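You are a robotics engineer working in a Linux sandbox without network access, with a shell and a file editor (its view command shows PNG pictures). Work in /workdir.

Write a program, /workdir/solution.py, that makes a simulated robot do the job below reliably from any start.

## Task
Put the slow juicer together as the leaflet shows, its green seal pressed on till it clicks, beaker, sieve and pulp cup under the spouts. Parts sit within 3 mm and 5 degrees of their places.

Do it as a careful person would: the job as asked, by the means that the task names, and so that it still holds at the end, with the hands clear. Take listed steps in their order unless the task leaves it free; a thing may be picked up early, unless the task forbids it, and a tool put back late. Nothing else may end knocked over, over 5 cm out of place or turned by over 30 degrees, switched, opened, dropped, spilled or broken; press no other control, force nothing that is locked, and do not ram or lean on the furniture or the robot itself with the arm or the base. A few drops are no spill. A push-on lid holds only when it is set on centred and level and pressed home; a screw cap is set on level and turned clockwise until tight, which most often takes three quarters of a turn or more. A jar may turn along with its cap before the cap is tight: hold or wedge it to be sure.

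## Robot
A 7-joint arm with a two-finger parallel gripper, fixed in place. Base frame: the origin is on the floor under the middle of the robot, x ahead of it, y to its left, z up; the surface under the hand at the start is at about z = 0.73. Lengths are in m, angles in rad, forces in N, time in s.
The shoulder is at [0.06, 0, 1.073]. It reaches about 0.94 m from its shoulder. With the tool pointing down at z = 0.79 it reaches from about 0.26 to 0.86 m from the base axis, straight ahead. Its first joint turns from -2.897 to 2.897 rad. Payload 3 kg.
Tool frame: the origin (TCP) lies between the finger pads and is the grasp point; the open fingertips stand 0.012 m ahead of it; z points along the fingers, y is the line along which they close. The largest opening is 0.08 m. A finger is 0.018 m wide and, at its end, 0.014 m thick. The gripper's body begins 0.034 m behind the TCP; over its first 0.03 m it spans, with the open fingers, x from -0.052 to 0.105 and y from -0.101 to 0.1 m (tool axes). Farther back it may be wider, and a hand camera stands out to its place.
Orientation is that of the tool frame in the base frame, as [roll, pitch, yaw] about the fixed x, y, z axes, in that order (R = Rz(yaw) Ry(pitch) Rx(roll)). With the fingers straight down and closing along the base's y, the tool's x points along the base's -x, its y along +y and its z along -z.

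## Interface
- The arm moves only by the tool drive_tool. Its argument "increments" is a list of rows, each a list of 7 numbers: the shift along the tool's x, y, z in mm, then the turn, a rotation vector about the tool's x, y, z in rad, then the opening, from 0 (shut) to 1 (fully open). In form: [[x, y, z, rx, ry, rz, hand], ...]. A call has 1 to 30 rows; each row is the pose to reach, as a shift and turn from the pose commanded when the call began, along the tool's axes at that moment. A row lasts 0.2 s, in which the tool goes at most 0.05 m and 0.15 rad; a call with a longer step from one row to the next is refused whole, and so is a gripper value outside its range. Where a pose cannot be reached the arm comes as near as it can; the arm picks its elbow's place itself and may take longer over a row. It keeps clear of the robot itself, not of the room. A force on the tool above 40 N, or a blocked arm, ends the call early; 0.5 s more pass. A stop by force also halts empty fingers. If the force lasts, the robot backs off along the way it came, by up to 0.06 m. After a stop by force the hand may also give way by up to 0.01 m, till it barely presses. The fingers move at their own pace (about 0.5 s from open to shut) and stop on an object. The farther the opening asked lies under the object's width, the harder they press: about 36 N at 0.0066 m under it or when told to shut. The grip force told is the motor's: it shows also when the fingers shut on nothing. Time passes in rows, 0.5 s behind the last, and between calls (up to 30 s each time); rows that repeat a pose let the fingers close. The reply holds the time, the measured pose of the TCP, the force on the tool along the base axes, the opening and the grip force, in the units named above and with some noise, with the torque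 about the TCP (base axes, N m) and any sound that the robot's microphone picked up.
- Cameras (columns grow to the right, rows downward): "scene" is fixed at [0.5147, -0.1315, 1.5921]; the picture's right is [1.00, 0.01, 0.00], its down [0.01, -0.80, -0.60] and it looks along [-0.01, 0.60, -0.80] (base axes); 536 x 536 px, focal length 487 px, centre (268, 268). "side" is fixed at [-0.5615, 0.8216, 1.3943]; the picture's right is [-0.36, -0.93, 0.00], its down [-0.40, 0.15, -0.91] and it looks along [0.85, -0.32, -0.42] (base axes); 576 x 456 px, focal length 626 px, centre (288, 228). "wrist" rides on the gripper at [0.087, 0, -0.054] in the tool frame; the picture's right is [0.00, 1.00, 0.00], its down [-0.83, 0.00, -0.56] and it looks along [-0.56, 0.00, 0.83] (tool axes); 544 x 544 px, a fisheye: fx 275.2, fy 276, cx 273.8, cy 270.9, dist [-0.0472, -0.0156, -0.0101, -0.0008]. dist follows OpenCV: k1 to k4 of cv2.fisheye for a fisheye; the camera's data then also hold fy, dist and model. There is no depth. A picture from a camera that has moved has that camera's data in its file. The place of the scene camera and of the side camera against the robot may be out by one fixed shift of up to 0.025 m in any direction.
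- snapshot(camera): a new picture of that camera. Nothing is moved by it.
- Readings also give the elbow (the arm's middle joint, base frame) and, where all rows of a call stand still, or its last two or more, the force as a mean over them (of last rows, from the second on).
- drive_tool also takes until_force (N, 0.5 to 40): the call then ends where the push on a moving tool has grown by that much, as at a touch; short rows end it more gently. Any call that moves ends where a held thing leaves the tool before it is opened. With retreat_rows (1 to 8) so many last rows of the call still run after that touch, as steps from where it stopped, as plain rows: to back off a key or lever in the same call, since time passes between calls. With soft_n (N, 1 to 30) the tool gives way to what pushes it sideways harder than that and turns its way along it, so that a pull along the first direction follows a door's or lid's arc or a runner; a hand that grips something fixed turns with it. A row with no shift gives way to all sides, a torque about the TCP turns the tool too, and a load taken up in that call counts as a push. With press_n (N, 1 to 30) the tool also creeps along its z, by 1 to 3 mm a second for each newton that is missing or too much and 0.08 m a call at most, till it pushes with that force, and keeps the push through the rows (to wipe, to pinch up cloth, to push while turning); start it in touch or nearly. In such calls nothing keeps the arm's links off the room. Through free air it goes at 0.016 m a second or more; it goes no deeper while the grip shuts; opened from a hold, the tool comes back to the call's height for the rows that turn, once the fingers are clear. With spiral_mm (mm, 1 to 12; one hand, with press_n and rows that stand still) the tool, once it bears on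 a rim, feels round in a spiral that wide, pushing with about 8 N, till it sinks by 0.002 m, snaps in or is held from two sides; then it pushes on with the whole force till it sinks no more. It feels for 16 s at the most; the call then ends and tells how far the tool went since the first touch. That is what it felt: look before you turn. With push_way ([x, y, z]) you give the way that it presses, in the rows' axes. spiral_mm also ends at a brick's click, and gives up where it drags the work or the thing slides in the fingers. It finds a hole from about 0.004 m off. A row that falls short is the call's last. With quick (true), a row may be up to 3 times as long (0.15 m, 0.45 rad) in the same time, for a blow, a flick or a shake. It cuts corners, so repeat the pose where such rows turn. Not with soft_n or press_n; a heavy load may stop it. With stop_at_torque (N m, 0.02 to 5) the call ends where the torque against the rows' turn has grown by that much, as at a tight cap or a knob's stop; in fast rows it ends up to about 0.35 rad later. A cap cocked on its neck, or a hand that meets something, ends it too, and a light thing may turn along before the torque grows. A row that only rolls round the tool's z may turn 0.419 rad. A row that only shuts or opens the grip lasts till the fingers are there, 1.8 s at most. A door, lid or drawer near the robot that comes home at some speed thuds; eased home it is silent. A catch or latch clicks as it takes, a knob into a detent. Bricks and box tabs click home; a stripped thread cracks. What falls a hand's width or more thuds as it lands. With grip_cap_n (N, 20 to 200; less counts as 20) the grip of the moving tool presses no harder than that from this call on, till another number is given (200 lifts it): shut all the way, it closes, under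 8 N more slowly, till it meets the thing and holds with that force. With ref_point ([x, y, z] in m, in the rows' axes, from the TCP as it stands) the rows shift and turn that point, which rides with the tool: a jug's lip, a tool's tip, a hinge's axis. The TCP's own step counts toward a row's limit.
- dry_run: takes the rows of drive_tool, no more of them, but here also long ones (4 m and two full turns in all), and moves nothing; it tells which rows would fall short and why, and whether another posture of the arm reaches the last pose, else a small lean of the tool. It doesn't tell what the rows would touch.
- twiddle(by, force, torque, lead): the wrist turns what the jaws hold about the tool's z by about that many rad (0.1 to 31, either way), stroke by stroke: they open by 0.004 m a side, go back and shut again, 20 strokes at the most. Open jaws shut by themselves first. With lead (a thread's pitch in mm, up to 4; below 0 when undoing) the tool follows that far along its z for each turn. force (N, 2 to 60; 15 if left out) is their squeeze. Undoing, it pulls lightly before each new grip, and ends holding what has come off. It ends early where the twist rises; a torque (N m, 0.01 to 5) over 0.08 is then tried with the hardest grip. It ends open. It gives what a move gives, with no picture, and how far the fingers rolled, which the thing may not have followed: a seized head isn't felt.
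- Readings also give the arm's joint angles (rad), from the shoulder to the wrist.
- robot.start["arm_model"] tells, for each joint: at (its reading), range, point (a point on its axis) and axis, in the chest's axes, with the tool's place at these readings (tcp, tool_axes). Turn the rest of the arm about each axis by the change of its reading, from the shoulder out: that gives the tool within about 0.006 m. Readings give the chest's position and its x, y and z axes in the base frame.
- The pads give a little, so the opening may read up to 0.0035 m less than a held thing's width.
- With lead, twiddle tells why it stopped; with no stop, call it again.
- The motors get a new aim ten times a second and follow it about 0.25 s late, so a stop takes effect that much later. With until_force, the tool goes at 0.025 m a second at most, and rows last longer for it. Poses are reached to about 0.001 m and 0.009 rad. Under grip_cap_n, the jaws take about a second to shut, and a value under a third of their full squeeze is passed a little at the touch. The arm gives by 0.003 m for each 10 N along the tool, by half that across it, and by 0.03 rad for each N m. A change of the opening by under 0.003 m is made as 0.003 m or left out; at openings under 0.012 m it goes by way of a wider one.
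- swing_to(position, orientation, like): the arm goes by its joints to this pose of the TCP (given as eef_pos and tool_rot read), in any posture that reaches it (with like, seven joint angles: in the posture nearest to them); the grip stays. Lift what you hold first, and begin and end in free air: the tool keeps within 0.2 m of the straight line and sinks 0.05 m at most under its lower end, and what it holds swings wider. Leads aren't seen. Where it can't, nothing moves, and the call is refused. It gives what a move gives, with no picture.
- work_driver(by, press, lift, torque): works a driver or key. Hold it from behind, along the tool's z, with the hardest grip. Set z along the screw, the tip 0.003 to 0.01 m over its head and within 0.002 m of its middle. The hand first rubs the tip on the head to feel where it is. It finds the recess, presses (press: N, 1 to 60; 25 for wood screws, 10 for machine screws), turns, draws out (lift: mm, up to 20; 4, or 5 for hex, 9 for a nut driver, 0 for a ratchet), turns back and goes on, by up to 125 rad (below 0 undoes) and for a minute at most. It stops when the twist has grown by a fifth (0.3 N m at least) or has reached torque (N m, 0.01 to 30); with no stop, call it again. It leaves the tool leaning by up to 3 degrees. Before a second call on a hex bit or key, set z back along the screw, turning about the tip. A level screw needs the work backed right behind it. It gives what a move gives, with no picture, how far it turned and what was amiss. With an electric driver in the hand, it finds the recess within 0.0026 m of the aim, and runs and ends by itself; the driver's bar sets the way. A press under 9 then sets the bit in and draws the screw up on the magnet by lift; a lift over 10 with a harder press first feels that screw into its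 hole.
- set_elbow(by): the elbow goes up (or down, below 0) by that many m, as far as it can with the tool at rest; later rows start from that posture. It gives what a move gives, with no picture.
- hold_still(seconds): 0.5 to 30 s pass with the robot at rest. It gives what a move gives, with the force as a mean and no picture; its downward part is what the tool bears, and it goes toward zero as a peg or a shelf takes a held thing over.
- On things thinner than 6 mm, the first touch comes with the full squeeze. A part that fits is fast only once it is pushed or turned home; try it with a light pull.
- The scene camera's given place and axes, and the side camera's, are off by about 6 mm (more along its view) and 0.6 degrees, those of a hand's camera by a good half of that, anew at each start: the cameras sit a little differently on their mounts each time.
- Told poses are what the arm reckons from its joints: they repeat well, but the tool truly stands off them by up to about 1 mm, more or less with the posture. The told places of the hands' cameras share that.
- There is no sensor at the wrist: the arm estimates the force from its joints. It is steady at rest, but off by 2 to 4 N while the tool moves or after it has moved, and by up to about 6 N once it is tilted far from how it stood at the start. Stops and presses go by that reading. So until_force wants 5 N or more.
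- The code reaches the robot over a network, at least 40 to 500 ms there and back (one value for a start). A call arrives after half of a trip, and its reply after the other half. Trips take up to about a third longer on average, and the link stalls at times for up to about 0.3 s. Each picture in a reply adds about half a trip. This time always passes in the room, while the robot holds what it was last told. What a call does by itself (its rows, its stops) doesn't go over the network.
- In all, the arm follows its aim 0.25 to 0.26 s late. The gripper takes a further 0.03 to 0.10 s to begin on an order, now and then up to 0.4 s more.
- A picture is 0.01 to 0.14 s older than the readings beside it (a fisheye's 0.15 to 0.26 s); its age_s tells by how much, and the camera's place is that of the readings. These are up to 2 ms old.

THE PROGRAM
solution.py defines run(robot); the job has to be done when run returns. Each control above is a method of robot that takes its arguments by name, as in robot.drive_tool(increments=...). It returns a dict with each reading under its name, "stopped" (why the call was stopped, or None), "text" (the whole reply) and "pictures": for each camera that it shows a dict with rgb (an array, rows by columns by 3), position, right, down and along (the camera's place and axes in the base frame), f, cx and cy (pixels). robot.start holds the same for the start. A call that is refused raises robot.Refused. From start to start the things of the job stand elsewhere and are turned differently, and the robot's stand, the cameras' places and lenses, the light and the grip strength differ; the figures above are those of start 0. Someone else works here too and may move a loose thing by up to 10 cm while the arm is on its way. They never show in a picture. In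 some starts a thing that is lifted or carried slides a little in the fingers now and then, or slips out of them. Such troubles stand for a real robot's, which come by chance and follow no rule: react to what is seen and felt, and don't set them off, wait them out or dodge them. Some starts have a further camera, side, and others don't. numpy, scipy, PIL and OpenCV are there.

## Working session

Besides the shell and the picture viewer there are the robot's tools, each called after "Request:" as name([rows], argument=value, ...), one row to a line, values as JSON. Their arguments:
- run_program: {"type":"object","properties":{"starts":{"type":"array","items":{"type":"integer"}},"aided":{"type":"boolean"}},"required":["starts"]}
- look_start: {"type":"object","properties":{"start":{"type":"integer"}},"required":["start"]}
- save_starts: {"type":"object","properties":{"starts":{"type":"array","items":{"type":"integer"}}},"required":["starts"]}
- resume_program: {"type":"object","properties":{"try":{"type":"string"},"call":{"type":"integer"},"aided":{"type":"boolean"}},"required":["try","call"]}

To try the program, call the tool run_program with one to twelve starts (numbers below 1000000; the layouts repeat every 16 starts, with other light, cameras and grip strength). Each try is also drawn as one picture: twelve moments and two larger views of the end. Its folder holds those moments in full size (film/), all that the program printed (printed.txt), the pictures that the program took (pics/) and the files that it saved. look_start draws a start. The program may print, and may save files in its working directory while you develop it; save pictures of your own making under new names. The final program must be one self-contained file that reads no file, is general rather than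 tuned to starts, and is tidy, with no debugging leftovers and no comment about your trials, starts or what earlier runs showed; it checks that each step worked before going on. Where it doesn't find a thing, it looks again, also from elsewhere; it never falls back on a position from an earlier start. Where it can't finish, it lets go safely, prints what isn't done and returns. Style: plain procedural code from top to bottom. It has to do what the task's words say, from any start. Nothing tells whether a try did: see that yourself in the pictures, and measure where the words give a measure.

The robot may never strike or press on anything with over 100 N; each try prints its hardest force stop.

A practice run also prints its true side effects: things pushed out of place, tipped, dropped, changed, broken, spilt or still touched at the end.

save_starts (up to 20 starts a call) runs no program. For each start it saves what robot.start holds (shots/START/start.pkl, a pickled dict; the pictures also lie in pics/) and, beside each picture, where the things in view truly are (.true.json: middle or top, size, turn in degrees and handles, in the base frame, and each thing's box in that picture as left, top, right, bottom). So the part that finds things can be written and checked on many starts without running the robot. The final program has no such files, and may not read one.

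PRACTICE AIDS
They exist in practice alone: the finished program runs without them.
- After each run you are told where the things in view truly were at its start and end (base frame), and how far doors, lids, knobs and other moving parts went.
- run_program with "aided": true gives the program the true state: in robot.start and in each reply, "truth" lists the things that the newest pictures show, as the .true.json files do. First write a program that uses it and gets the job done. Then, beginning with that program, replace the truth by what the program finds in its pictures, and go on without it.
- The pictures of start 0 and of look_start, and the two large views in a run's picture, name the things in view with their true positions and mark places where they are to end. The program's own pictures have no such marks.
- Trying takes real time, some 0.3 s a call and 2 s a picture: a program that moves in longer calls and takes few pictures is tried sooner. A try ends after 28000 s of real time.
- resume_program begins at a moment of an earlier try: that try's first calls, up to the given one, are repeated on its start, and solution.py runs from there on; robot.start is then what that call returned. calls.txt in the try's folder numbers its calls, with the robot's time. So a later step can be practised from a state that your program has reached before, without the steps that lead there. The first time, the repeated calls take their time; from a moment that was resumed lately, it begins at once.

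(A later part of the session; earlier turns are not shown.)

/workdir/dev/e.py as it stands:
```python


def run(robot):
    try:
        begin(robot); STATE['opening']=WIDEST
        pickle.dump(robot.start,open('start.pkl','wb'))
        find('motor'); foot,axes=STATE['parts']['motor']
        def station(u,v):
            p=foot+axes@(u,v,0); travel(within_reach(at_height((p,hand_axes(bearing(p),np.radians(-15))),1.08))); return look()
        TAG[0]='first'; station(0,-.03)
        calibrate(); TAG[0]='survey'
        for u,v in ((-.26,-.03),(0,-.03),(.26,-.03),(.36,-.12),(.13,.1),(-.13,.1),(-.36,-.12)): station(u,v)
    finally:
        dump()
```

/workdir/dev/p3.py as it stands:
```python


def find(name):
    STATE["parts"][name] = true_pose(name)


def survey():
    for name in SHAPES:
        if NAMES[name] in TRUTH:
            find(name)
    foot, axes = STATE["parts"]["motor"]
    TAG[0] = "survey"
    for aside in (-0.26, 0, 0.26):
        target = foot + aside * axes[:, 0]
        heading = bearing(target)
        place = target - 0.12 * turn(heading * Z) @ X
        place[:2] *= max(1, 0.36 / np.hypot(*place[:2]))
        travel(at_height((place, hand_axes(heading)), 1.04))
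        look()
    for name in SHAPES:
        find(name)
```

```bash
cd /workdir; ls; ls dev runs 2>/dev/null; cat mk.sh; wc -l dev/*.py
```

```text
dev
mk.sh
pics
runs
shots
solution.py
start0
dev:
base.py
dbg.py
e.py
e1.py
meas.py
mount14.pkl
p1.py
p1b.py
p2.py
p3.py
p4.py
sv.py
tk.py
tune.py
vis.py

runs:
002_start13
003_start14
004_start14
005_start14
006_start13
007_start13
008_start13
009_start13
010_start13
011_start13
012_start13
013_start13
014_start13
015_start13
016_start13
017_start13
018_start13
019_start13
020_start13
021_start13
022_start13
023_start13
024_start13
025_start13
026_start13
027_start13
028_start13
029_start13
030_start13
031_start13
032_start13
033_start13
034_start13
035_start13
036_start13
037_start13
038_start13
039_start13
040_start13
041_start16
041_start17
041_start18
041_start19
041_start20
041_start23
041_start24
041_start27
#!/bin/bash
# mk.sh [state.pkl] : development build
cd /workdir
cat dev/p1.py dev/p1b.py dev/dbg.py dev/p2.py dev/p3.py dev/p4.py > solution.py
if [ -n "$1" ]; then python3 -c "print('BLOB =',repr(open('$1','rb').read()))" >> solution.py; fi
cat dev/e.py >> solution.py
python3 -c "import solution"
   88 dev/base.py
   29 dev/dbg.py
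   14 dev/e.py
   13 dev/e1.py
   57 dev/meas.py
  306 dev/p1.py
   75 dev/p1b.py
  220 dev/p2.py
   21 dev/p3.py
  155 dev/p4.py
    8 dev/sv.py
   18 dev/tk.py
   22 dev/tune.py
   21 dev/vis.py
 1047 total
```

```bash
cd /workdir; cat dev/p1.py dev/p1b.py
```

```text
import cv2
import numpy as np
from scipy.spatial.transform import Rotation

MM = 0.001
X, Y, Z = np.eye(3)
DOWN = np.diag([-1.0, 1.0, -1.0])
SHOULDER = np.array([0.06, 0.0, 1.073])
WIDEST = 0.08
TABLE = 0.73
TRAY_FLOOR, TRAY_RIM = 0.004, 0.012
ROOM_BEHIND = 0.32
STATE = {"mount": np.zeros(6), "parts": {}, "held": None, "clicks": 0}

# ---------------------------------------------------------------- the parts
# Millimetres, origin in the middle of the foot, z up, y toward the juicer's back.
#   body:  opaque profile (radius, height), counter-clockwise
#   rings: further visible circles (radius, height, x, y)
#   tubes: clear cylinders (radius, bottom, top, x, y)
#   boxes: opaque blocks (bearing in degrees, near, far, left, right, bottom, top)
SEAT = {"beaker": (-82.7, -57.9, 8.0), "cup": (82.7, -57.9, 8.0)}
SHAPES = {
    "motor": dict(body=[(0, 8), (55, 8), (55, 127.3), (54.3, 128), (46.5, 128), (46.5, 122), (0, 122)],
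                  rings=[(r, z, x, y) for x, y, _ in SEAT.values() for r, z in ((40.8, 11.8), (37, 10.7))],
                  boxes=[(90, 57, 71, -7.5, 7.5, 130, 165)],
                  bulk=[(56, 129, 0, 0), (11, 166, 0, 64), (7, 157, 0, 0), (45, 12, -83, -58), (45, 12, 83, -58)]),
    "beaker": dict(rings=[(35.9, 82, 0, 0), (33, 82, 0, 0)], tubes=[(36, 5, 78, 0, 0)], bulk=[(36, 82, 0, 0)]),
    "cup": dict(body=[(0, 0), (34.5, 0), (35.9, 2), (35.9, 81.4), (35.3, 82), (33, 82), (33, 3), (0, 3)],
                bulk=[(36, 82, 0, 0)]),
    "sieve": dict(body=[(0, 0), (27, 0), (30, 15.5), (36.8, 15.5), (36.8, 25.6), (36.4, 26), (31, 26), (28, 22.7), (28, 16),
                        (26.5, 1), (0, 1)],
                  rings=[(28.1, 16.1, 0, 0)], bulk=[(37, 26, 0, 0)]),
    "bowl": dict(rings=[(55.8, 75, 0, 0), (52.8, 75, 0, 0), (52.7, 10.5, 0, 0), (11, 22, 0, 0), (6.3, 22, 0, 0)],
                 boxes=[(90, 61, 70.5, 9.5, 12, 8, 80), (90, 61, 70.5, -12, -9.5, 8, 80), (-35, 56, 88, -13, 13, 8, 32)],
                 bulk=[(56, 75, 0, 0), (14, 80, 0, 63), (20, 33, 61, -43), (14, 32, -65, -45)]),
    "stopper": dict(body=[(0, 0), (5, 0), (6, 1.5), (6, 8), (8.8, 8), (8.8, 20.6), (7.5, 22), (0, 22)], bulk=[(9, 22, 0, 0)]),
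    "seal": dict(body=[(11.6, 0), (16.8, 0), (16.8, 9), (11.6, 9)], bulk=[(17, 9, 0, 0)]),
    "frame": dict(body=[(46, 46), (50.4, 46), (50.4, 56), (46, 56)], base=[(46, 0), (52, 0), (52, 8), (46, 8)],
                  bulk=[(52, 56, 0, 0)]),
    "strainer": dict(body=[(30.6, 0), (33.2, 0), (41.5, 57.8), (51.7, 57.8), (51.9, 61), (39.3, 61), (39.4, 57.5)],
                     bulk=[(52, 62, 0, 0)]),
    "auger": dict(body=[(0, 0), (27.2, 0), (28.6, 6.5), (19.2, 44), (10.3, 62), (10, 73.6), (8.8, 75), (0, 75)],
                  bulk=[(30, 45, 0, 0), (15, 75, 0, 0)]),
    "lid": dict(rings=[(59.8, 10, 0, 0), (40.7, 24, 0, 0), (21, 95, 0, -16), (18, 94.5, 0, -16)], tubes=[(21, 35, 92, 0, -16)],
                boxes=[(90, 60, 71, -7.5, 7.5, 3, 10)], bulk=[(60, 25, 0, 0), (21, 95, 0, -16), (10, 10, 0, 65)]),
    "pusher": dict(body=[(0, 0), (15.2, 0), (16.9, 2.2), (16.9, 65.5), (21.5, 65.5), (21.7, 76), (20, 77.8), (0, 77.8)],
                   bulk=[(22, 78, 0, 0)]),
}


# ---------------------------------------------------------------- geometry
def turn(vector):
    return Rotation.from_rotvec(vector).as_matrix()


def turn_between(a, b):
    """Rotation vector, in base axes, that takes orientation a to orientation b."""
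    return Rotation.from_matrix(b @ a.T).as_rotvec()


def unit(v):
    return v / np.maximum(np.linalg.norm(v, axis=-1, keepdims=True), 1e-12)


# ---------------------------------------------------------------- cameras
def make_view(picture, tool=None, opening=0.0):
    axes = Rotation.from_matrix(np.column_stack([picture[k] for k in ("right", "down", "along")])).as_matrix()
    image = cv2.GaussianBlur(np.asarray(picture["rgb"], np.float32), (0, 0), 0.8)
    return dict(picture, told=(np.array(picture["position"], float), axes), image=image, tool=tool, opening=opening)


def camera(view):
    """Place and axes of a view's camera, with the measured error of the wrist mount taken out."""
    place, axes = view["told"]
    if view["tool"] is None:
        return place, axes
    return place + axes @ STATE["mount"][:3], axes @ turn(STATE["mount"][3:])


def project(view, points):
    place, axes = camera(view)
    x, y, z = np.moveaxis((points - place) @ axes, -1, 0)
    off = np.hypot(x, y) + 1e-12
    if "dist" in view:
        angle = np.minimum(np.arctan2(off, z), 1.3)
        k1, k2, k3, k4 = view["dist"]
        sq = angle * angle
        scale = angle * (1 + sq * (k1 + sq * (k2 + sq * (k3 + sq * k4)))) / off
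    else:
        scale = 1 / np.maximum(z, 1e-3)
    return np.stack([view["cx"] + view["f"] * scale * x, view["cy"] + view.get("fy", view["f"]) * scale * y], -1)


def sample(image, pixels):
    flat = pixels.reshape(len(pixels), -1, 2).astype(np.float32)
    values = cv2.remap(image, flat[..., 0], flat[..., 1], cv2.INTER_CUBIC, borderMode=cv2.BORDER_REPLICATE)
    return values.reshape(pixels.shape[:-1] + image.shape[2:])


def behind_box(eye, points, low, high):
    """Which points an axis-parallel box hides from the eye."""
    ray = points - eye
    ray = np.where(np.abs(ray) < 1e-9, 1e-9, ray)
    a, b = (np.array(low) - eye) / ray, (np.array(high) - eye) / ray
    enter, leave = np.minimum(a, b).max(-1), np.maximum(a, b).min(-1)
    return (enter < leave) & (enter < 1) & (leave > 0)


def in_sight(view, points):
    """Which points lie inside the picture and are not hidden by the hand."""
    pixels = project(view, points)
    rows, cols = view["image"].shape[:2]
    seen = (pixels > 4).all(-1) & (pixels < (cols - 5, rows - 5)).all(-1)
    if view["tool"] is None:
        return seen
    seen &= np.hypot(pixels[..., 0] - view["cx"], pixels[..., 1] - view["cy"]) < 0.47 * cols
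    place, axes = view["tool"]
    eye, local = (camera(view)[0] - place) @ axes / MM, (points - place) @ axes / MM
    seen &= ~behind_box(eye, local, (-30, -105, -100), (26, 105, -33))
    pad = view["opening"] / MM / 2
    for side in (1, -1):
        for inner, outer, back, front in ((0.5, 15, -9, 13), (8, 22, -18, -8), (12, 28, -35, -17)):
            y = sorted((side * (pad + inner), side * (pad + outer)))
            seen &= ~behind_box(eye, local, (-10.5, y[0], back), (10.5, y[1], front))
    return seen


# ---------------------------------------------------------------- outlines
def ring_points(radius, height, x=0.0, y=0.0):
    angle = np.linspace(0, 2 * np.pi, int(24 + 1.5 * radius), endpoint=False)
    out = np.column_stack([np.cos(angle), np.sin(angle), 0 * angle])
    return radius * out + (x, y, height), np.cross(Z, out), out


def limb_points(eye, start, end):
    """Points and tangents of the two lines where a cone's side turns away from the eye."""
    (r0, z0), (r1, z1) = start, end
    if abs(z1 - z0) < 4:
        return []
    cosine = (r0 + (r1 - r0) * (eye[2] - z0) / (z1 - z0)) / max(np.hypot(*eye[:2]), 1e-6)
    if abs(cosine) > 0.98:
        return []
    lines = []
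    for side in (1, -1):
        angle = np.arctan2(eye[1], eye[0]) + side * np.arccos(cosine)
        out = np.array([np.cos(angle), np.sin(angle), 0])
        lines.append(line_points(r0 * out + z0 * Z, r1 * out + z1 * Z))
    return lines


def line_points(start, end):
    count = int(2 + np.linalg.norm(end - start) / 3)
    share = (np.arange(count)[:, None] + 0.5) / count
    return start + share * (end - start), np.tile(unit(end - start), (count, 1))


def profile_outline(profile, eye):
    lines = []
    for k, (radius, height) in enumerate(profile):
        before, after = profile[k - 1], profile[(k + 1) % len(profile)]
        if radius == 0:
            continue
        points, tangents, out = ring_points(radius, height)
        sight = np.column_stack([((eye - points) * out).sum(1), eye[2] - points[:, 2]])
        facing = [sight @ (z1 - z0, r0 - r1) > 0 for (r0, z0), (r1, z1) in ((before, profile[k]), (profile[k], after))]
        edge = facing[0] != facing[1]
        lines += [(points[edge], tangents[edge])] + limb_points(eye, profile[k], after)
    return lines


def box_frame(box):
    bearing, near, far, left, right, bottom, top = box
    return turn(np.radians(bearing) * Z), np.array([near, left, bottom], float), np.array([far, right, top], float)


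def box_outline(box, eye):
    axes, low, high = box_frame(box)
    local = eye @ axes
    facing = np.array([local < low, local > high])
    lines = []
    for along in range(3):
        a, b = (along + 1) % 3, (along + 2) % 3
        for i in (0, 1):
            for j in (0, 1):
                if facing[i, a] != facing[j, b] and high[along] - low[along] > 4:
                    start = low.copy()
                    start[a], start[b] = (low, high)[i][a], (low, high)[j][b]
                    end = start.copy()
                    end[along] = high[along]
                    lines.append(line_points(axes @ start, axes @ end))
    return lines


def solid_mask(shape):
    """The inside of a shape's profiles, in quarter millimetres of radius and height."""
    if "mask" not in shape:
        mask = np.zeros((720, 280), np.uint8)
        for key in ("body", "base"):
            if key in shape:
                cv2.fillPoly(mask, [np.round(np.array(shape[key]) * 4).astype(np.int32) + (0, 8)], 1)
        shape["mask"] = cv2.erode(mask, np.ones((5, 5), np.uint8))
    return shape["mask"]


def hidden_by(shape, eye, points):
    """Which points (in the shape's frame, mm) its opaque pieces hide from the eye."""
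    hidden = np.zeros(len(points), bool)
    if "body" in shape:
        mask = solid_mask(shape)
        steps = points[:, None] + unit(eye - points)[:, None] * np.arange(1.0, 150, 1.5)[:, None]
        radius = np.minimum(np.hypot(steps[..., 0], steps[..., 1]) * 4, mask.shape[1] - 1).astype(int)
        height = np.clip(steps[..., 2] * 4 + 8, 0, mask.shape[0] - 1).astype(int)
        hidden |= mask[height, radius].any(1)
    for box in shape.get("boxes", ()):
        axes, low, high = box_frame(box)
        hidden |= behind_box(eye @ axes, points @ axes, low + 0.4, high - 0.4)
    return hidden


def outline(shape, pose, view, others=()):
    """Points and tangents, in the base frame, of the edges that a part shows in a view."""
    place, axes = pose
    eye = (camera(view)[0] - place) @ axes / MM
    lines = [ring_points(*ring)[:2] for ring in shape.get("rings", ())]
    for key in ("body", "base"):
        lines += profile_outline(shape.get(key, ()), eye)
    for radius, bottom, top, x, y in shape.get("tubes", ()):
        lines += [(p + (x, y, 0), t) for p, t in limb_points(eye - (x, y, 0), (radius, bottom), (radius, top))]
    for box in shape.get("boxes", ()):
        lines += box_outline(box, eye)
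    points, tangents = (np.vstack(column) for column in zip(*lines))
    keep = ~hidden_by(shape, eye, points)
    points, tangents = place + points * MM @ axes.T, tangents @ axes.T
    for other, (place, axes) in others:
        keep &= ~hidden_by(other, (camera(view)[0] - place) @ axes / MM, (points - place) @ axes / MM)
    keep &= in_sight(view, points)
    return points[keep], tangents[keep]


def normals_in(view, points, tangents):
    pixels = project(view, points)
    along = unit(project(view, points + 0.1 * MM * tangents) - pixels)
    return pixels, np.stack([along[..., 1], -along[..., 0]], -1)


def contrast(view, pixels, normals):
    """Colour step across an edge, with dark places given a fair say."""
    a, b = sample(view["image"], pixels + 0.6 * normals), sample(view["image"], pixels - 0.6 * normals)
    return np.linalg.norm(a - b, axis=-1) * np.sqrt(120 / (np.abs(a + b).mean(-1) / 2 + 20))


def nearest_edges(view, points, tangents, reach):
    """Distance (px) from each outline point to its edge in the picture, the edge's weight, and px per metre."""
    pixels, normals = normals_in(view, points, tangents)
    steps = np.arange(-reach - 0.5, reach + 0.6, 0.5)
    strength = contrast(view, pixels[:, None] + steps[:, None] * normals[:, None], normals[:, None])
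    left, mid, right = strength[:, :-2], strength[:, 1:-1], strength[:, 2:]
    merit = np.where((mid >= left) & (mid >= right), np.minimum(mid, 40), 0) * np.exp(-(steps[1:-1] / reach) ** 2)
    row, best = np.arange(len(points)), merit.argmax(1)
    left, mid, right = left[row, best], mid[row, best], right[row, best]
    offset = steps[1:-1][best] + 0.25 * (left - right) / np.minimum(left - 2 * mid + right, -1e-6)
    weight = np.where(merit[row, best] > 0, mid ** 2 / (mid ** 2 + 64), 0)
    slope = np.column_stack([((project(view, points + 1e-5 * e) - pixels) * normals).sum(1) for e in (X, Y, Z)]) / 1e-5
    return np.where(weight > 0, offset, 0), weight, slope


def robust_step(jacobian, offset, weight, scale, sigma, gone):
    """Gauss-Newton step that ignores stray edges and keeps within sigma of the first guess."""
    step, stiffness = np.zeros(len(sigma)), np.diag(1 / sigma ** 2)
    for _ in range(6):
        w = 0.25 * weight / (1 + ((offset - jacobian @ step) / scale) ** 2) ** 2
        step = np.linalg.solve(jacobian.T * w @ jacobian + stiffness, jacobian.T * w @ offset - stiffness @ gone)
    return step


def fit_pose(shape, views, pose, sigma, reaches=(4, 3, 2, 2), pivot=None, frame=np.eye(3), others=(), mount_sigma=None):
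    """Fit a part's outline to the pictures; sigma bounds shift and turn along the frame's axes.
    With mount_sigma the wrist camera's mount is fitted too. Gives the pose and the share of the outline found."""
    place, axes = pose
    pivot = place if pivot is None else pivot
    sigma = np.maximum(np.r_[sigma, [] if mount_sigma is None else mount_sigma], 1e-7)
    gone, support = np.zeros(len(sigma)), 0.0
    for reach in reaches:
        rows = []
        for view in views:
            points, tangents = outline(shape, (place, axes), view, others)
            if len(points) == 0:
                continue
            offset, weight, slope = nearest_edges(view, points, tangents, reach)
            eye, eye_axes = camera(view)
            columns = [slope @ frame, np.cross(points - pivot, slope) @ frame]
            if mount_sigma is not None:
                columns += [-slope @ eye_axes, -np.cross(points - eye, slope) @ eye_axes]
            rows.append((np.hstack(columns), offset, weight))
        if sum(len(row[1]) for row in rows) < 15:
            return pose, 0.0
        jacobian, offset, weight = (np.concatenate(column) for column in zip(*rows))
        step = robust_step(jacobian, offset, weight, 0.5 * reach, sigma, gone)
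        gone += step
        spin = turn(frame @ step[3:6])
        place, axes = pivot + spin @ (place - pivot) + frame @ step[:3], spin @ axes
        pivot = pivot + frame @ step[:3]
        if mount_sigma is not None:
            STATE["mount"] = STATE["mount"] + step[6:]
        support = np.mean(weight * (np.abs(offset - jacobian @ step) < 0.9))
    return (place, axes), support


# ---------------------------------------------------------------- finding the parts in pictures
# Brightness, green / red and blue / red of each paint against the picture's white: middle and spread.
PAINTS = {"orange": ((1.0, 0.57, 0.26), (0.5, 0.12, 0.14)), "green": ((0.55, 1.75, 1.0), (0.4, 0.35, 0.4)),
          "red": ((0.6, 0.25, 0.25), (0.35, 0.16, 0.16)), "black": ((0.1, 1.0, 1.0), (0.17, 0.25, 0.25)),
          "dark": ((0.27, 1.0, 1.0), (0.13, 0.15, 0.15)), "grey": ((0.58, 1.0, 1.03), (0.18, 0.1, 0.12)),
          "pale": ((0.9, 1.0, 1.0), (0.3, 0.15, 0.22))}
# Circles round a part's axis that give it away: (an edge or a paint, radius, height, weight).
CUES = {
    "motor": [("edge", 55, 127, 1), ("edge", 46.5, 128, 1), ("dark", 51, 128, 1), ("red", 20, 60, 0.5)],
    "sieve": [("edge", 36.8, 24, 1), ("edge", 28, 22, 1), ("orange", 33, 25, 2), ("orange", 15, 20, -1)],
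    "cup": [("edge", 36, 82, 2), ("black", 30, 82, 2), ("black", 42, 82, -0.5)],
    "strainer": [("edge", 51.9, 60, 1), ("edge", 39.3, 60, 1), ("dark", 46, 61, 2)],
    "pusher": [("edge", 21.7, 73, 2), ("dark", 13, 78, 2), ("dark", 29, 78, -1), ("black", 29, 78, -1)],
    "bowl": [("edge", 55.8, 75, 1), ("edge", 52.7, 10.5, 1), ("edge", 11, 22, 1), ("pale", 45, 75, 0.5)],
    "frame": [("edge", 50.4, 55, 1), ("edge", 46, 52, 1), ("edge", 46, 3, 1), ("grey", 48, 56, 1)],
    "lid": [("edge", 59.8, 10, 2), ("edge", 40.7, 24, 1), ("pale", 48, 18, 0.5), ("red", 65.5, 10, 12)],
    "beaker": [("edge", 35.9, 82, 1), ("edge", 33, 82, 1), ("edge", 35, 1, 1), ("pale", 28, 82, 1)],
    "auger": [("edge", 28, 5, 1), ("edge", 20, 40, 1), ("edge", 10, 72, 1), ("pale", 5, 75, 1)],
    "seal": [("edge", 16.8, 6, 1), ("green", 14.2, 8, 3), ("green", 24, 8, -1)],
    "stopper": [("edge", 9, 16, 1), ("orange", 4, 16, 3), ("orange", 21, 16, -3)],
}
CELL = 2 * MM


def paint(view, colour):
    """How well each pixel of a view matches a paint."""
    if "tones" not in view:
        pixels = view["image"].reshape(-1, 3)
        lowest = pixels.min(1)
        balanced = (view["image"] + 4) / (np.median(pixels[lowest >= np.percentile(lowest, 92)], 0) + 4)
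        view["tones"] = np.stack([balanced.max(-1), balanced[..., 1] / balanced[..., 0], balanced[..., 2] / balanced[..., 0]], -1)
    if colour not in view:
        middle, spread = PAINTS[colour]
        view[colour] = np.exp(-0.5 * (((view["tones"] - middle) / spread) ** 2).sum(-1)).astype(np.float32)
    return view[colour]


def cue_map(view, cue, grid):
    """How well a view shows a cue round each point of a level grid, and how much that view counts there."""
    kind, radius, height, _ = cue
    points = grid + height * MM * Z
    pixels, coarse = project(view, points), points[1::3, 1::3]
    steep = unit(camera(view)[0] - coarse)[..., 2] ** 4
    trust = cv2.resize((in_sight(view, coarse) * steep).astype(np.float32), grid.shape[1::-1])
    span = int(radius * MM / CELL) + 3
    y, x = np.mgrid[-span:span + 1, -span:span + 1]
    ring = np.exp(-(np.hypot(x, y) - radius * MM / CELL) ** 2)
    ring, angle = ring / ring.sum(), 2 * np.arctan2(y, x)
    if kind == "edge":
        flat = sample(view["image"], pixels)
        dx, dy = (cv2.Scharr(flat, -1, *order) / 32 for order in ((1, 0), (0, 1)))
        size = (dx * dx + dy * dy).sum(-1) + 20
        layers = [((dx * dx - dy * dy).sum(-1) / size, ring * np.cos(angle)), (2 * (dx * dy).sum(-1) / size, ring * np.sin(angle))]
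    else:
        layers = [(sample(paint(view, kind), pixels), ring)]
    return sum(cv2.filter2D(layer * trust, -1, kernel) for layer, kernel in layers), cv2.filter2D(trust, -1, ring)


def likely_places(name, views, middle, span):
    """The places on the table within a span of the middle that look most like a part, with their scores."""
    steps = np.arange(-span, span, CELL)
    grid = middle * (1, 1, 0) + steps[None, :, None] * X + steps[:, None, None] * Y + (TABLE + TRAY_FLOOR / 2) * Z
    score = 0
    for cue in CUES[name]:
        found, trust = np.sum([cue_map(view, cue, grid) for view in views], 0)
        score = score + cue[3] * found / (trust + 0.03)
    score = score / sum(min(cue[3], 3) for cue in CUES[name] if cue[3] > 0)
    places = []
    for _ in range(4):
        best = np.unravel_index(score.argmax(), score.shape)
        places.append((score[best], grid[best]))
        score[np.linalg.norm(grid - grid[best], axis=-1) < 0.025] = -1
    return places
```

```bash
cd /workdir; cat dev/dbg.py dev/p2.py dev/p3.py
```

```text
import pickle, os
np.set_printoptions(precision=4, suppress=True, linewidth=200)
NAMES={'motor':'juicer motor','beaker':'juice beaker','cup':'pulp cup','sieve':'froth sieve','bowl':'juicer bowl','stopper':'spout stopper','seal':'green seal','frame':'wiper frame','strainer':'juicer strainer','auger':'auger','lid':'chute lid','pusher':'fruit pusher'}
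OFFS={'motor':14.2,'bowl':-4.1,'lid':-5.5}
PICS=[]; SEEN=[]; TRUTH={}; TAG=['']
def keep(reply):
    c=dict(reply['pictures']['wrist']); c.update(tool=STATE['tool'],width=STATE['width'],name=TAG[0],truth=reply.get('truth'),mount=STATE['mount'].copy(),parts=dict(STATE['parts']),held=STATE['held'],grip=STATE.get('grip'))
    PICS.append(c); note_truth(reply)
    if reply.get('heard'): print('      heard in snapshot',reply['heard'])
def note_truth(reply):
    SEEN[:]=[t['name'] for t in reply.get('truth') or []]
    for t in reply.get('truth') or []: TRUTH[t['name']]=t
def true_pose(n):
    t=TRUTH[NAMES[n]]; R=turn(np.radians(t['yaw'])*Z)
    return np.array([*t['centre'][:2],t['foot_top_z'][0]])+R@Y*OFFS.get(n,0)*MM,R
def show(*names):
    for n in names:
        t=TRUTH.get(NAMES[n]) if NAMES[n] in SEEN else None; print('      truth',n,t and (t['centre'],t['yaw'],t['tilt'],t['foot_top_z']))
def st(label=''):
    r=STATE['reply']; print('  ',label,'t',r['time'],'p',r['eef_pos'],'F',r['contact_force'],'w',r['grip_width'],r['grip_force'])
def pp(pose): return f"{pose[0]*1000} tilt {np.degrees(tipping(Z,pose[1][:,2])[:2]).round(1)} yaw {np.degrees(bearing(pose[1][:,0])):.1f}"
def dump(): pickle.dump(PICS,open('pics.pkl','wb'))
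def mark(label):
    print('MARK',label,STATE['reply']['time'])
    pickle.dump(({k:v for k,v in STATE.items() if k not in('robot','reply')},TRUTH),open(f'state_{label}.pkl','wb'))
def restore(robot,blob):
    s,t=pickle.loads(blob); STATE.update(s); TRUTH.update(t); STATE['robot']=robot


# ---------------------------------------------------------------- moving the arm
class Setback(Exception):
    """A step went otherwise than planned."""


def hand_axes(heading, lean=0.0):
    """Fingers down and the camera facing the heading; lean tips the fingers that way."""
    return turn(heading * Z) @ turn(-lean * Y) @ DOWN


def bearing(v):
    return np.arctan2(v[1], v[0])


def wrap(angle):
    return (angle + np.pi) % (2 * np.pi) - np.pi


def tipping(a, b):
    """Shortest rotation vector that takes direction a to direction b."""
    axis = np.cross(a, b)
    return unit(axis) * np.arctan2(np.linalg.norm(axis), a @ b)


def wrist_roll(tool):
    """How far the hand is rolled from the middle of the wrist's range."""
    place, axes = tool
    level = turn(tipping(axes[:, 2], -Z)) @ axes
    return wrap(bearing(-level[:, 0]) - bearing(place) - np.pi / 4)


def as_numbers(tool):
    """Place, tilt and heading of a pose, so that a blend of two never passes the wrist's stop."""
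    return np.r_[tool[0], tipping(-Z, tool[1][:, 2]), wrist_roll(tool) + bearing(tool[0]) + np.pi / 4]


def read(reply):
    STATE["tool"] = np.array(reply["eef_pos"], float), Rotation.from_euler("xyz", reply["tool_rot"]).as_matrix()
    STATE["width"] = reply["grip_width"]
    STATE["reply"] = reply
    if reply.get("heard"): print("      heard", reply["heard"], reply["time"])  # DEV
    if any(sound in str(reply.get("heard")) for sound in ("snap", "click")):
        STATE["clicks"] += 1
    return reply


def send(poses, **options):
    """One call of drive_tool; gives the reason if it ended early."""
    place, axes = STATE["tool"]
    rows = [[*((p - place) @ axes / MM), *(turn_between(axes, a) @ axes), STATE["opening"] / WIDEST] for p, a in poses]
    reply = read(STATE["robot"].drive_tool(increments=np.array(rows).tolist(), **options))
    if reply["stopped"] and "changed by" not in reply["stopped"]: print("      stop", reply["time"], reply["stopped"][8:60], reply["eef_pos"], reply["contact_force"])  # DEV
    if reply["stopped"] and "left the tool" in reply["stopped"]:
        STATE["held"] = None
        raise Setback("it slipped from the fingers")
    return reply["stopped"]


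def drive(way, step=0.04, rest=1, **options):
    """Drive through the poses of a way; gives the reason if the robot stopped early."""
    rows, start = [], as_numbers(STATE["tool"])
    for end in map(as_numbers, way):
        count = int(max(np.linalg.norm((end - start)[:3]) / step, np.linalg.norm((end - start)[3:]) / 0.1)) + 1
        rows += list(np.linspace(start, end, count + 1)[1:])
        start = end
    poses = [(row[:3], turn(row[3:6]) @ hand_axes(row[6])) for row in rows + rows[-1:] * rest]
    for first in range(0, len(poses), 25):
        batch = poses[first:first + 25]
        stopped = send(batch, **options)
        if stopped:
            return stopped
        if np.linalg.norm(STATE["tool"][0] - batch[-1][0]) > 0.008: print("SHORT", STATE["tool"][0], batch[-1][0])  # DEV
        if "out of reach" in STATE["reply"]["text"] and np.linalg.norm(STATE["tool"][0] - batch[-1][0]) > 0.008:
            raise Setback("the arm fell short")
    return None


def move(*way):
    """Go slowly through poses near other things."""
    if drive(way, step=0.005, rest=2, until_force=12):
        raise Setback("the hand met something")


def settle(tool, point=np.zeros(3), within=0.3 * MM):
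    """Bring a point that rides with the tool finely to where a pose has it.
    The joints stick in tiny moves, so each correction backs off and comes in anew."""
    goal, back = tool[0] + tool[1] @ point, 4 * MM * Z + 1.5 * MM * unit(np.cross(Z, tool[0]))
    for _ in range(8):
        move(shifted(tool, back), tool)
        place, axes = STATE["tool"]
        error = goal - place - axes @ point

        if np.linalg.norm(error * (1, 1, 0.4)) < within:
            return
        tool = place + error, axes


def shifted(pose, shift):
    return pose[0] + shift, pose[1]


def at_height(pose, height):
    return shifted(pose, (height - pose[0][2]) * Z)


def feel(shift, force=6, step=2 * MM):
    """Go by a shift until something pushes back; tells whether it did."""
    return bool(drive([shifted(STATE["tool"], shift)], step=step, rest=0, until_force=force))


def set_jaws(opening, force=200):
    STATE["opening"] = min(opening, WIDEST)
    send([STATE["tool"]] * 5, grip_cap_n=force)


def look():
    """A picture of the wrist camera, taken at rest."""
    send([STATE["tool"]] * 2)
    reply = STATE["robot"].snapshot(camera="wrist")
    keep(reply)  # DEV
    return make_view(reply["pictures"]["wrist"], STATE["tool"], STATE["width"])


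# ---------------------------------------------------------------- room for the hand
def block_points(low, high):
    ranges = [np.linspace(a, b, int(2 + (b - a) / gap)) for a, b, gap in zip(low, high, (12, 12, 40))]
    return np.stack(np.meshgrid(*ranges), -1).reshape(-1, 3) * MM


HAND = np.vstack([block_points((-30, -101, -110), (30, 101, -34)), block_points((-52, -45, -110), (-30, 45, -50)),
                  block_points((30, -40, -110), (105, 40, -53))])
FINGER = np.vstack([block_points((-9, 1, -8), (9, 15, 12)), block_points((-10, 12, -30), (10, 27, -22))])


def columns(skip=()):
    """Upright cylinders (x, y, radius, top) that enclose the parts standing about."""
    found = []
    for name, (place, axes) in STATE["parts"].items():
        for radius, top, x, y in SHAPES[name]["bulk"] if name not in skip else ():
            middle = place + axes @ (x, y, 0) * MM
            if axes[2, 2] > 0.9:
                found.append((*middle[:2], radius * MM, place[2] + top * MM))
            else:
                for p in np.linspace(middle, middle + axes[:, 2] * top * MM, 4):
                    found.append((*p[:2], radius * MM, p[2] + radius * MM))
    return np.array(found).reshape(-1, 4)


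def gap_to(cylinders, points):
    aside = np.linalg.norm(points[:, None, :2] - cylinders[:, :2], axis=-1) - cylinders[:, 2]
    return np.maximum(aside, points[:, None, 2] - cylinders[:, 3]).min(initial=1.0)


def clearance(tool, opening, cylinders):
    """Least gap between the hand and the parts, the table and the counter behind the juicer."""
    place, axes = tool
    finger = FINGER + opening / 2 * Y
    body, fingers = place + HAND @ axes.T, place + np.vstack([finger, finger * (1, -1, 1)]) @ axes.T
    gaps = [gap_to(cylinders, np.vstack([body, fingers])), body[:, 2].min() - TABLE - TRAY_RIM]
    if "motor" in STATE["parts"]:
        foot, (_, back, _) = STATE["parts"]["motor"][0], STATE["parts"]["motor"][1].T
        gaps.append(ROOM_BEHIND - ((body - foot) @ back).max())
    return min(gaps)


def strain(tool):
    """Zero for a pose that suits the arm; above one where it is out of range."""
    place, axes = tool
    out = place - SHOULDER
    wrist = out - 0.21 * axes[:, 2] - 0.088 * unit(out - (out @ axes[:, 2]) * axes[:, 2])
    return max(0.0, (np.linalg.norm(wrist) - 0.69) / 0.024, (0.33 - np.hypot(*place[:2])) / 0.06,
               (abs(wrist_roll(tool)) - 2.2) / 0.55)


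def tool_cost(tool, opening, cylinders):
    """What speaks against a pose of the hand: little room, a strained arm, a lean."""
    effort = strain(tool)
    if effort > 1:
        return np.inf
    gap = clearance(tool, opening, cylinders)
    if gap < 2 * MM:
        return np.inf
    return 2 * effort ** 2 + 3 * max(0.0, 1 - gap / 0.02) ** 2 + 3 * np.linalg.norm(tipping(-Z, tool[1][:, 2]))


def cheapest(options):
    """The best of (cost, choice) pairs."""
    cost, choice = min(options, key=lambda option: option[0])
    if np.isinf(cost):
        raise Setback("there is no room for the hand")
    return choice


def safe_height(a, b):
    """Height at which the hand and what it holds pass over all that stands between two places."""
    cylinders, hang = columns(), 0.03
    if STATE["held"]:
        hang = max(hang, STATE["grip"][0][2] + 0.015)
    line = np.linspace(a[:2], b[:2], 30)
    near = np.linalg.norm(line[:, None] - cylinders[:, :2], axis=-1).min(0) < cylinders[:, 2] + 0.13
    return cylinders[near, 3].max(initial=TABLE + 0.10) + hang + 0.015


def within_reach(tool):
    """The pose, drawn toward the robot as far as needed."""
    while strain(tool) > 0.8 and np.hypot(*tool[0][:2]) > 0.7:
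        tool = shifted(tool, -0.005 * unit(tool[0] * (1, 1, 0)))
    return tool


def travel(tool):
    """Go up, across and down to a pose."""
    now = STATE["tool"]
    height = safe_height(now[0], tool[0])
    way = [at_height(now, max(height, now[0][2])), at_height(tool, max(height, tool[0][2]))]
    if drive([within_reach(pose) for pose in way], rest=0):
        raise Setback("the hand met something")
    move(tool)


def find(name):
    STATE["parts"][name] = true_pose(name)


def survey():
    for name in SHAPES:
        if NAMES[name] in TRUTH:
            find(name)
    foot, axes = STATE["parts"]["motor"]
    TAG[0] = "survey"
    for aside in (-0.26, 0, 0.26):
        target = foot + aside * axes[:, 0]
        heading = bearing(target)
        place = target - 0.12 * turn(heading * Z) @ X
        place[:2] *= max(1, 0.36 / np.hypot(*place[:2]))
        travel(at_height((place, hand_axes(heading)), 1.04))
        look()
    for name in SHAPES:
        find(name)
```

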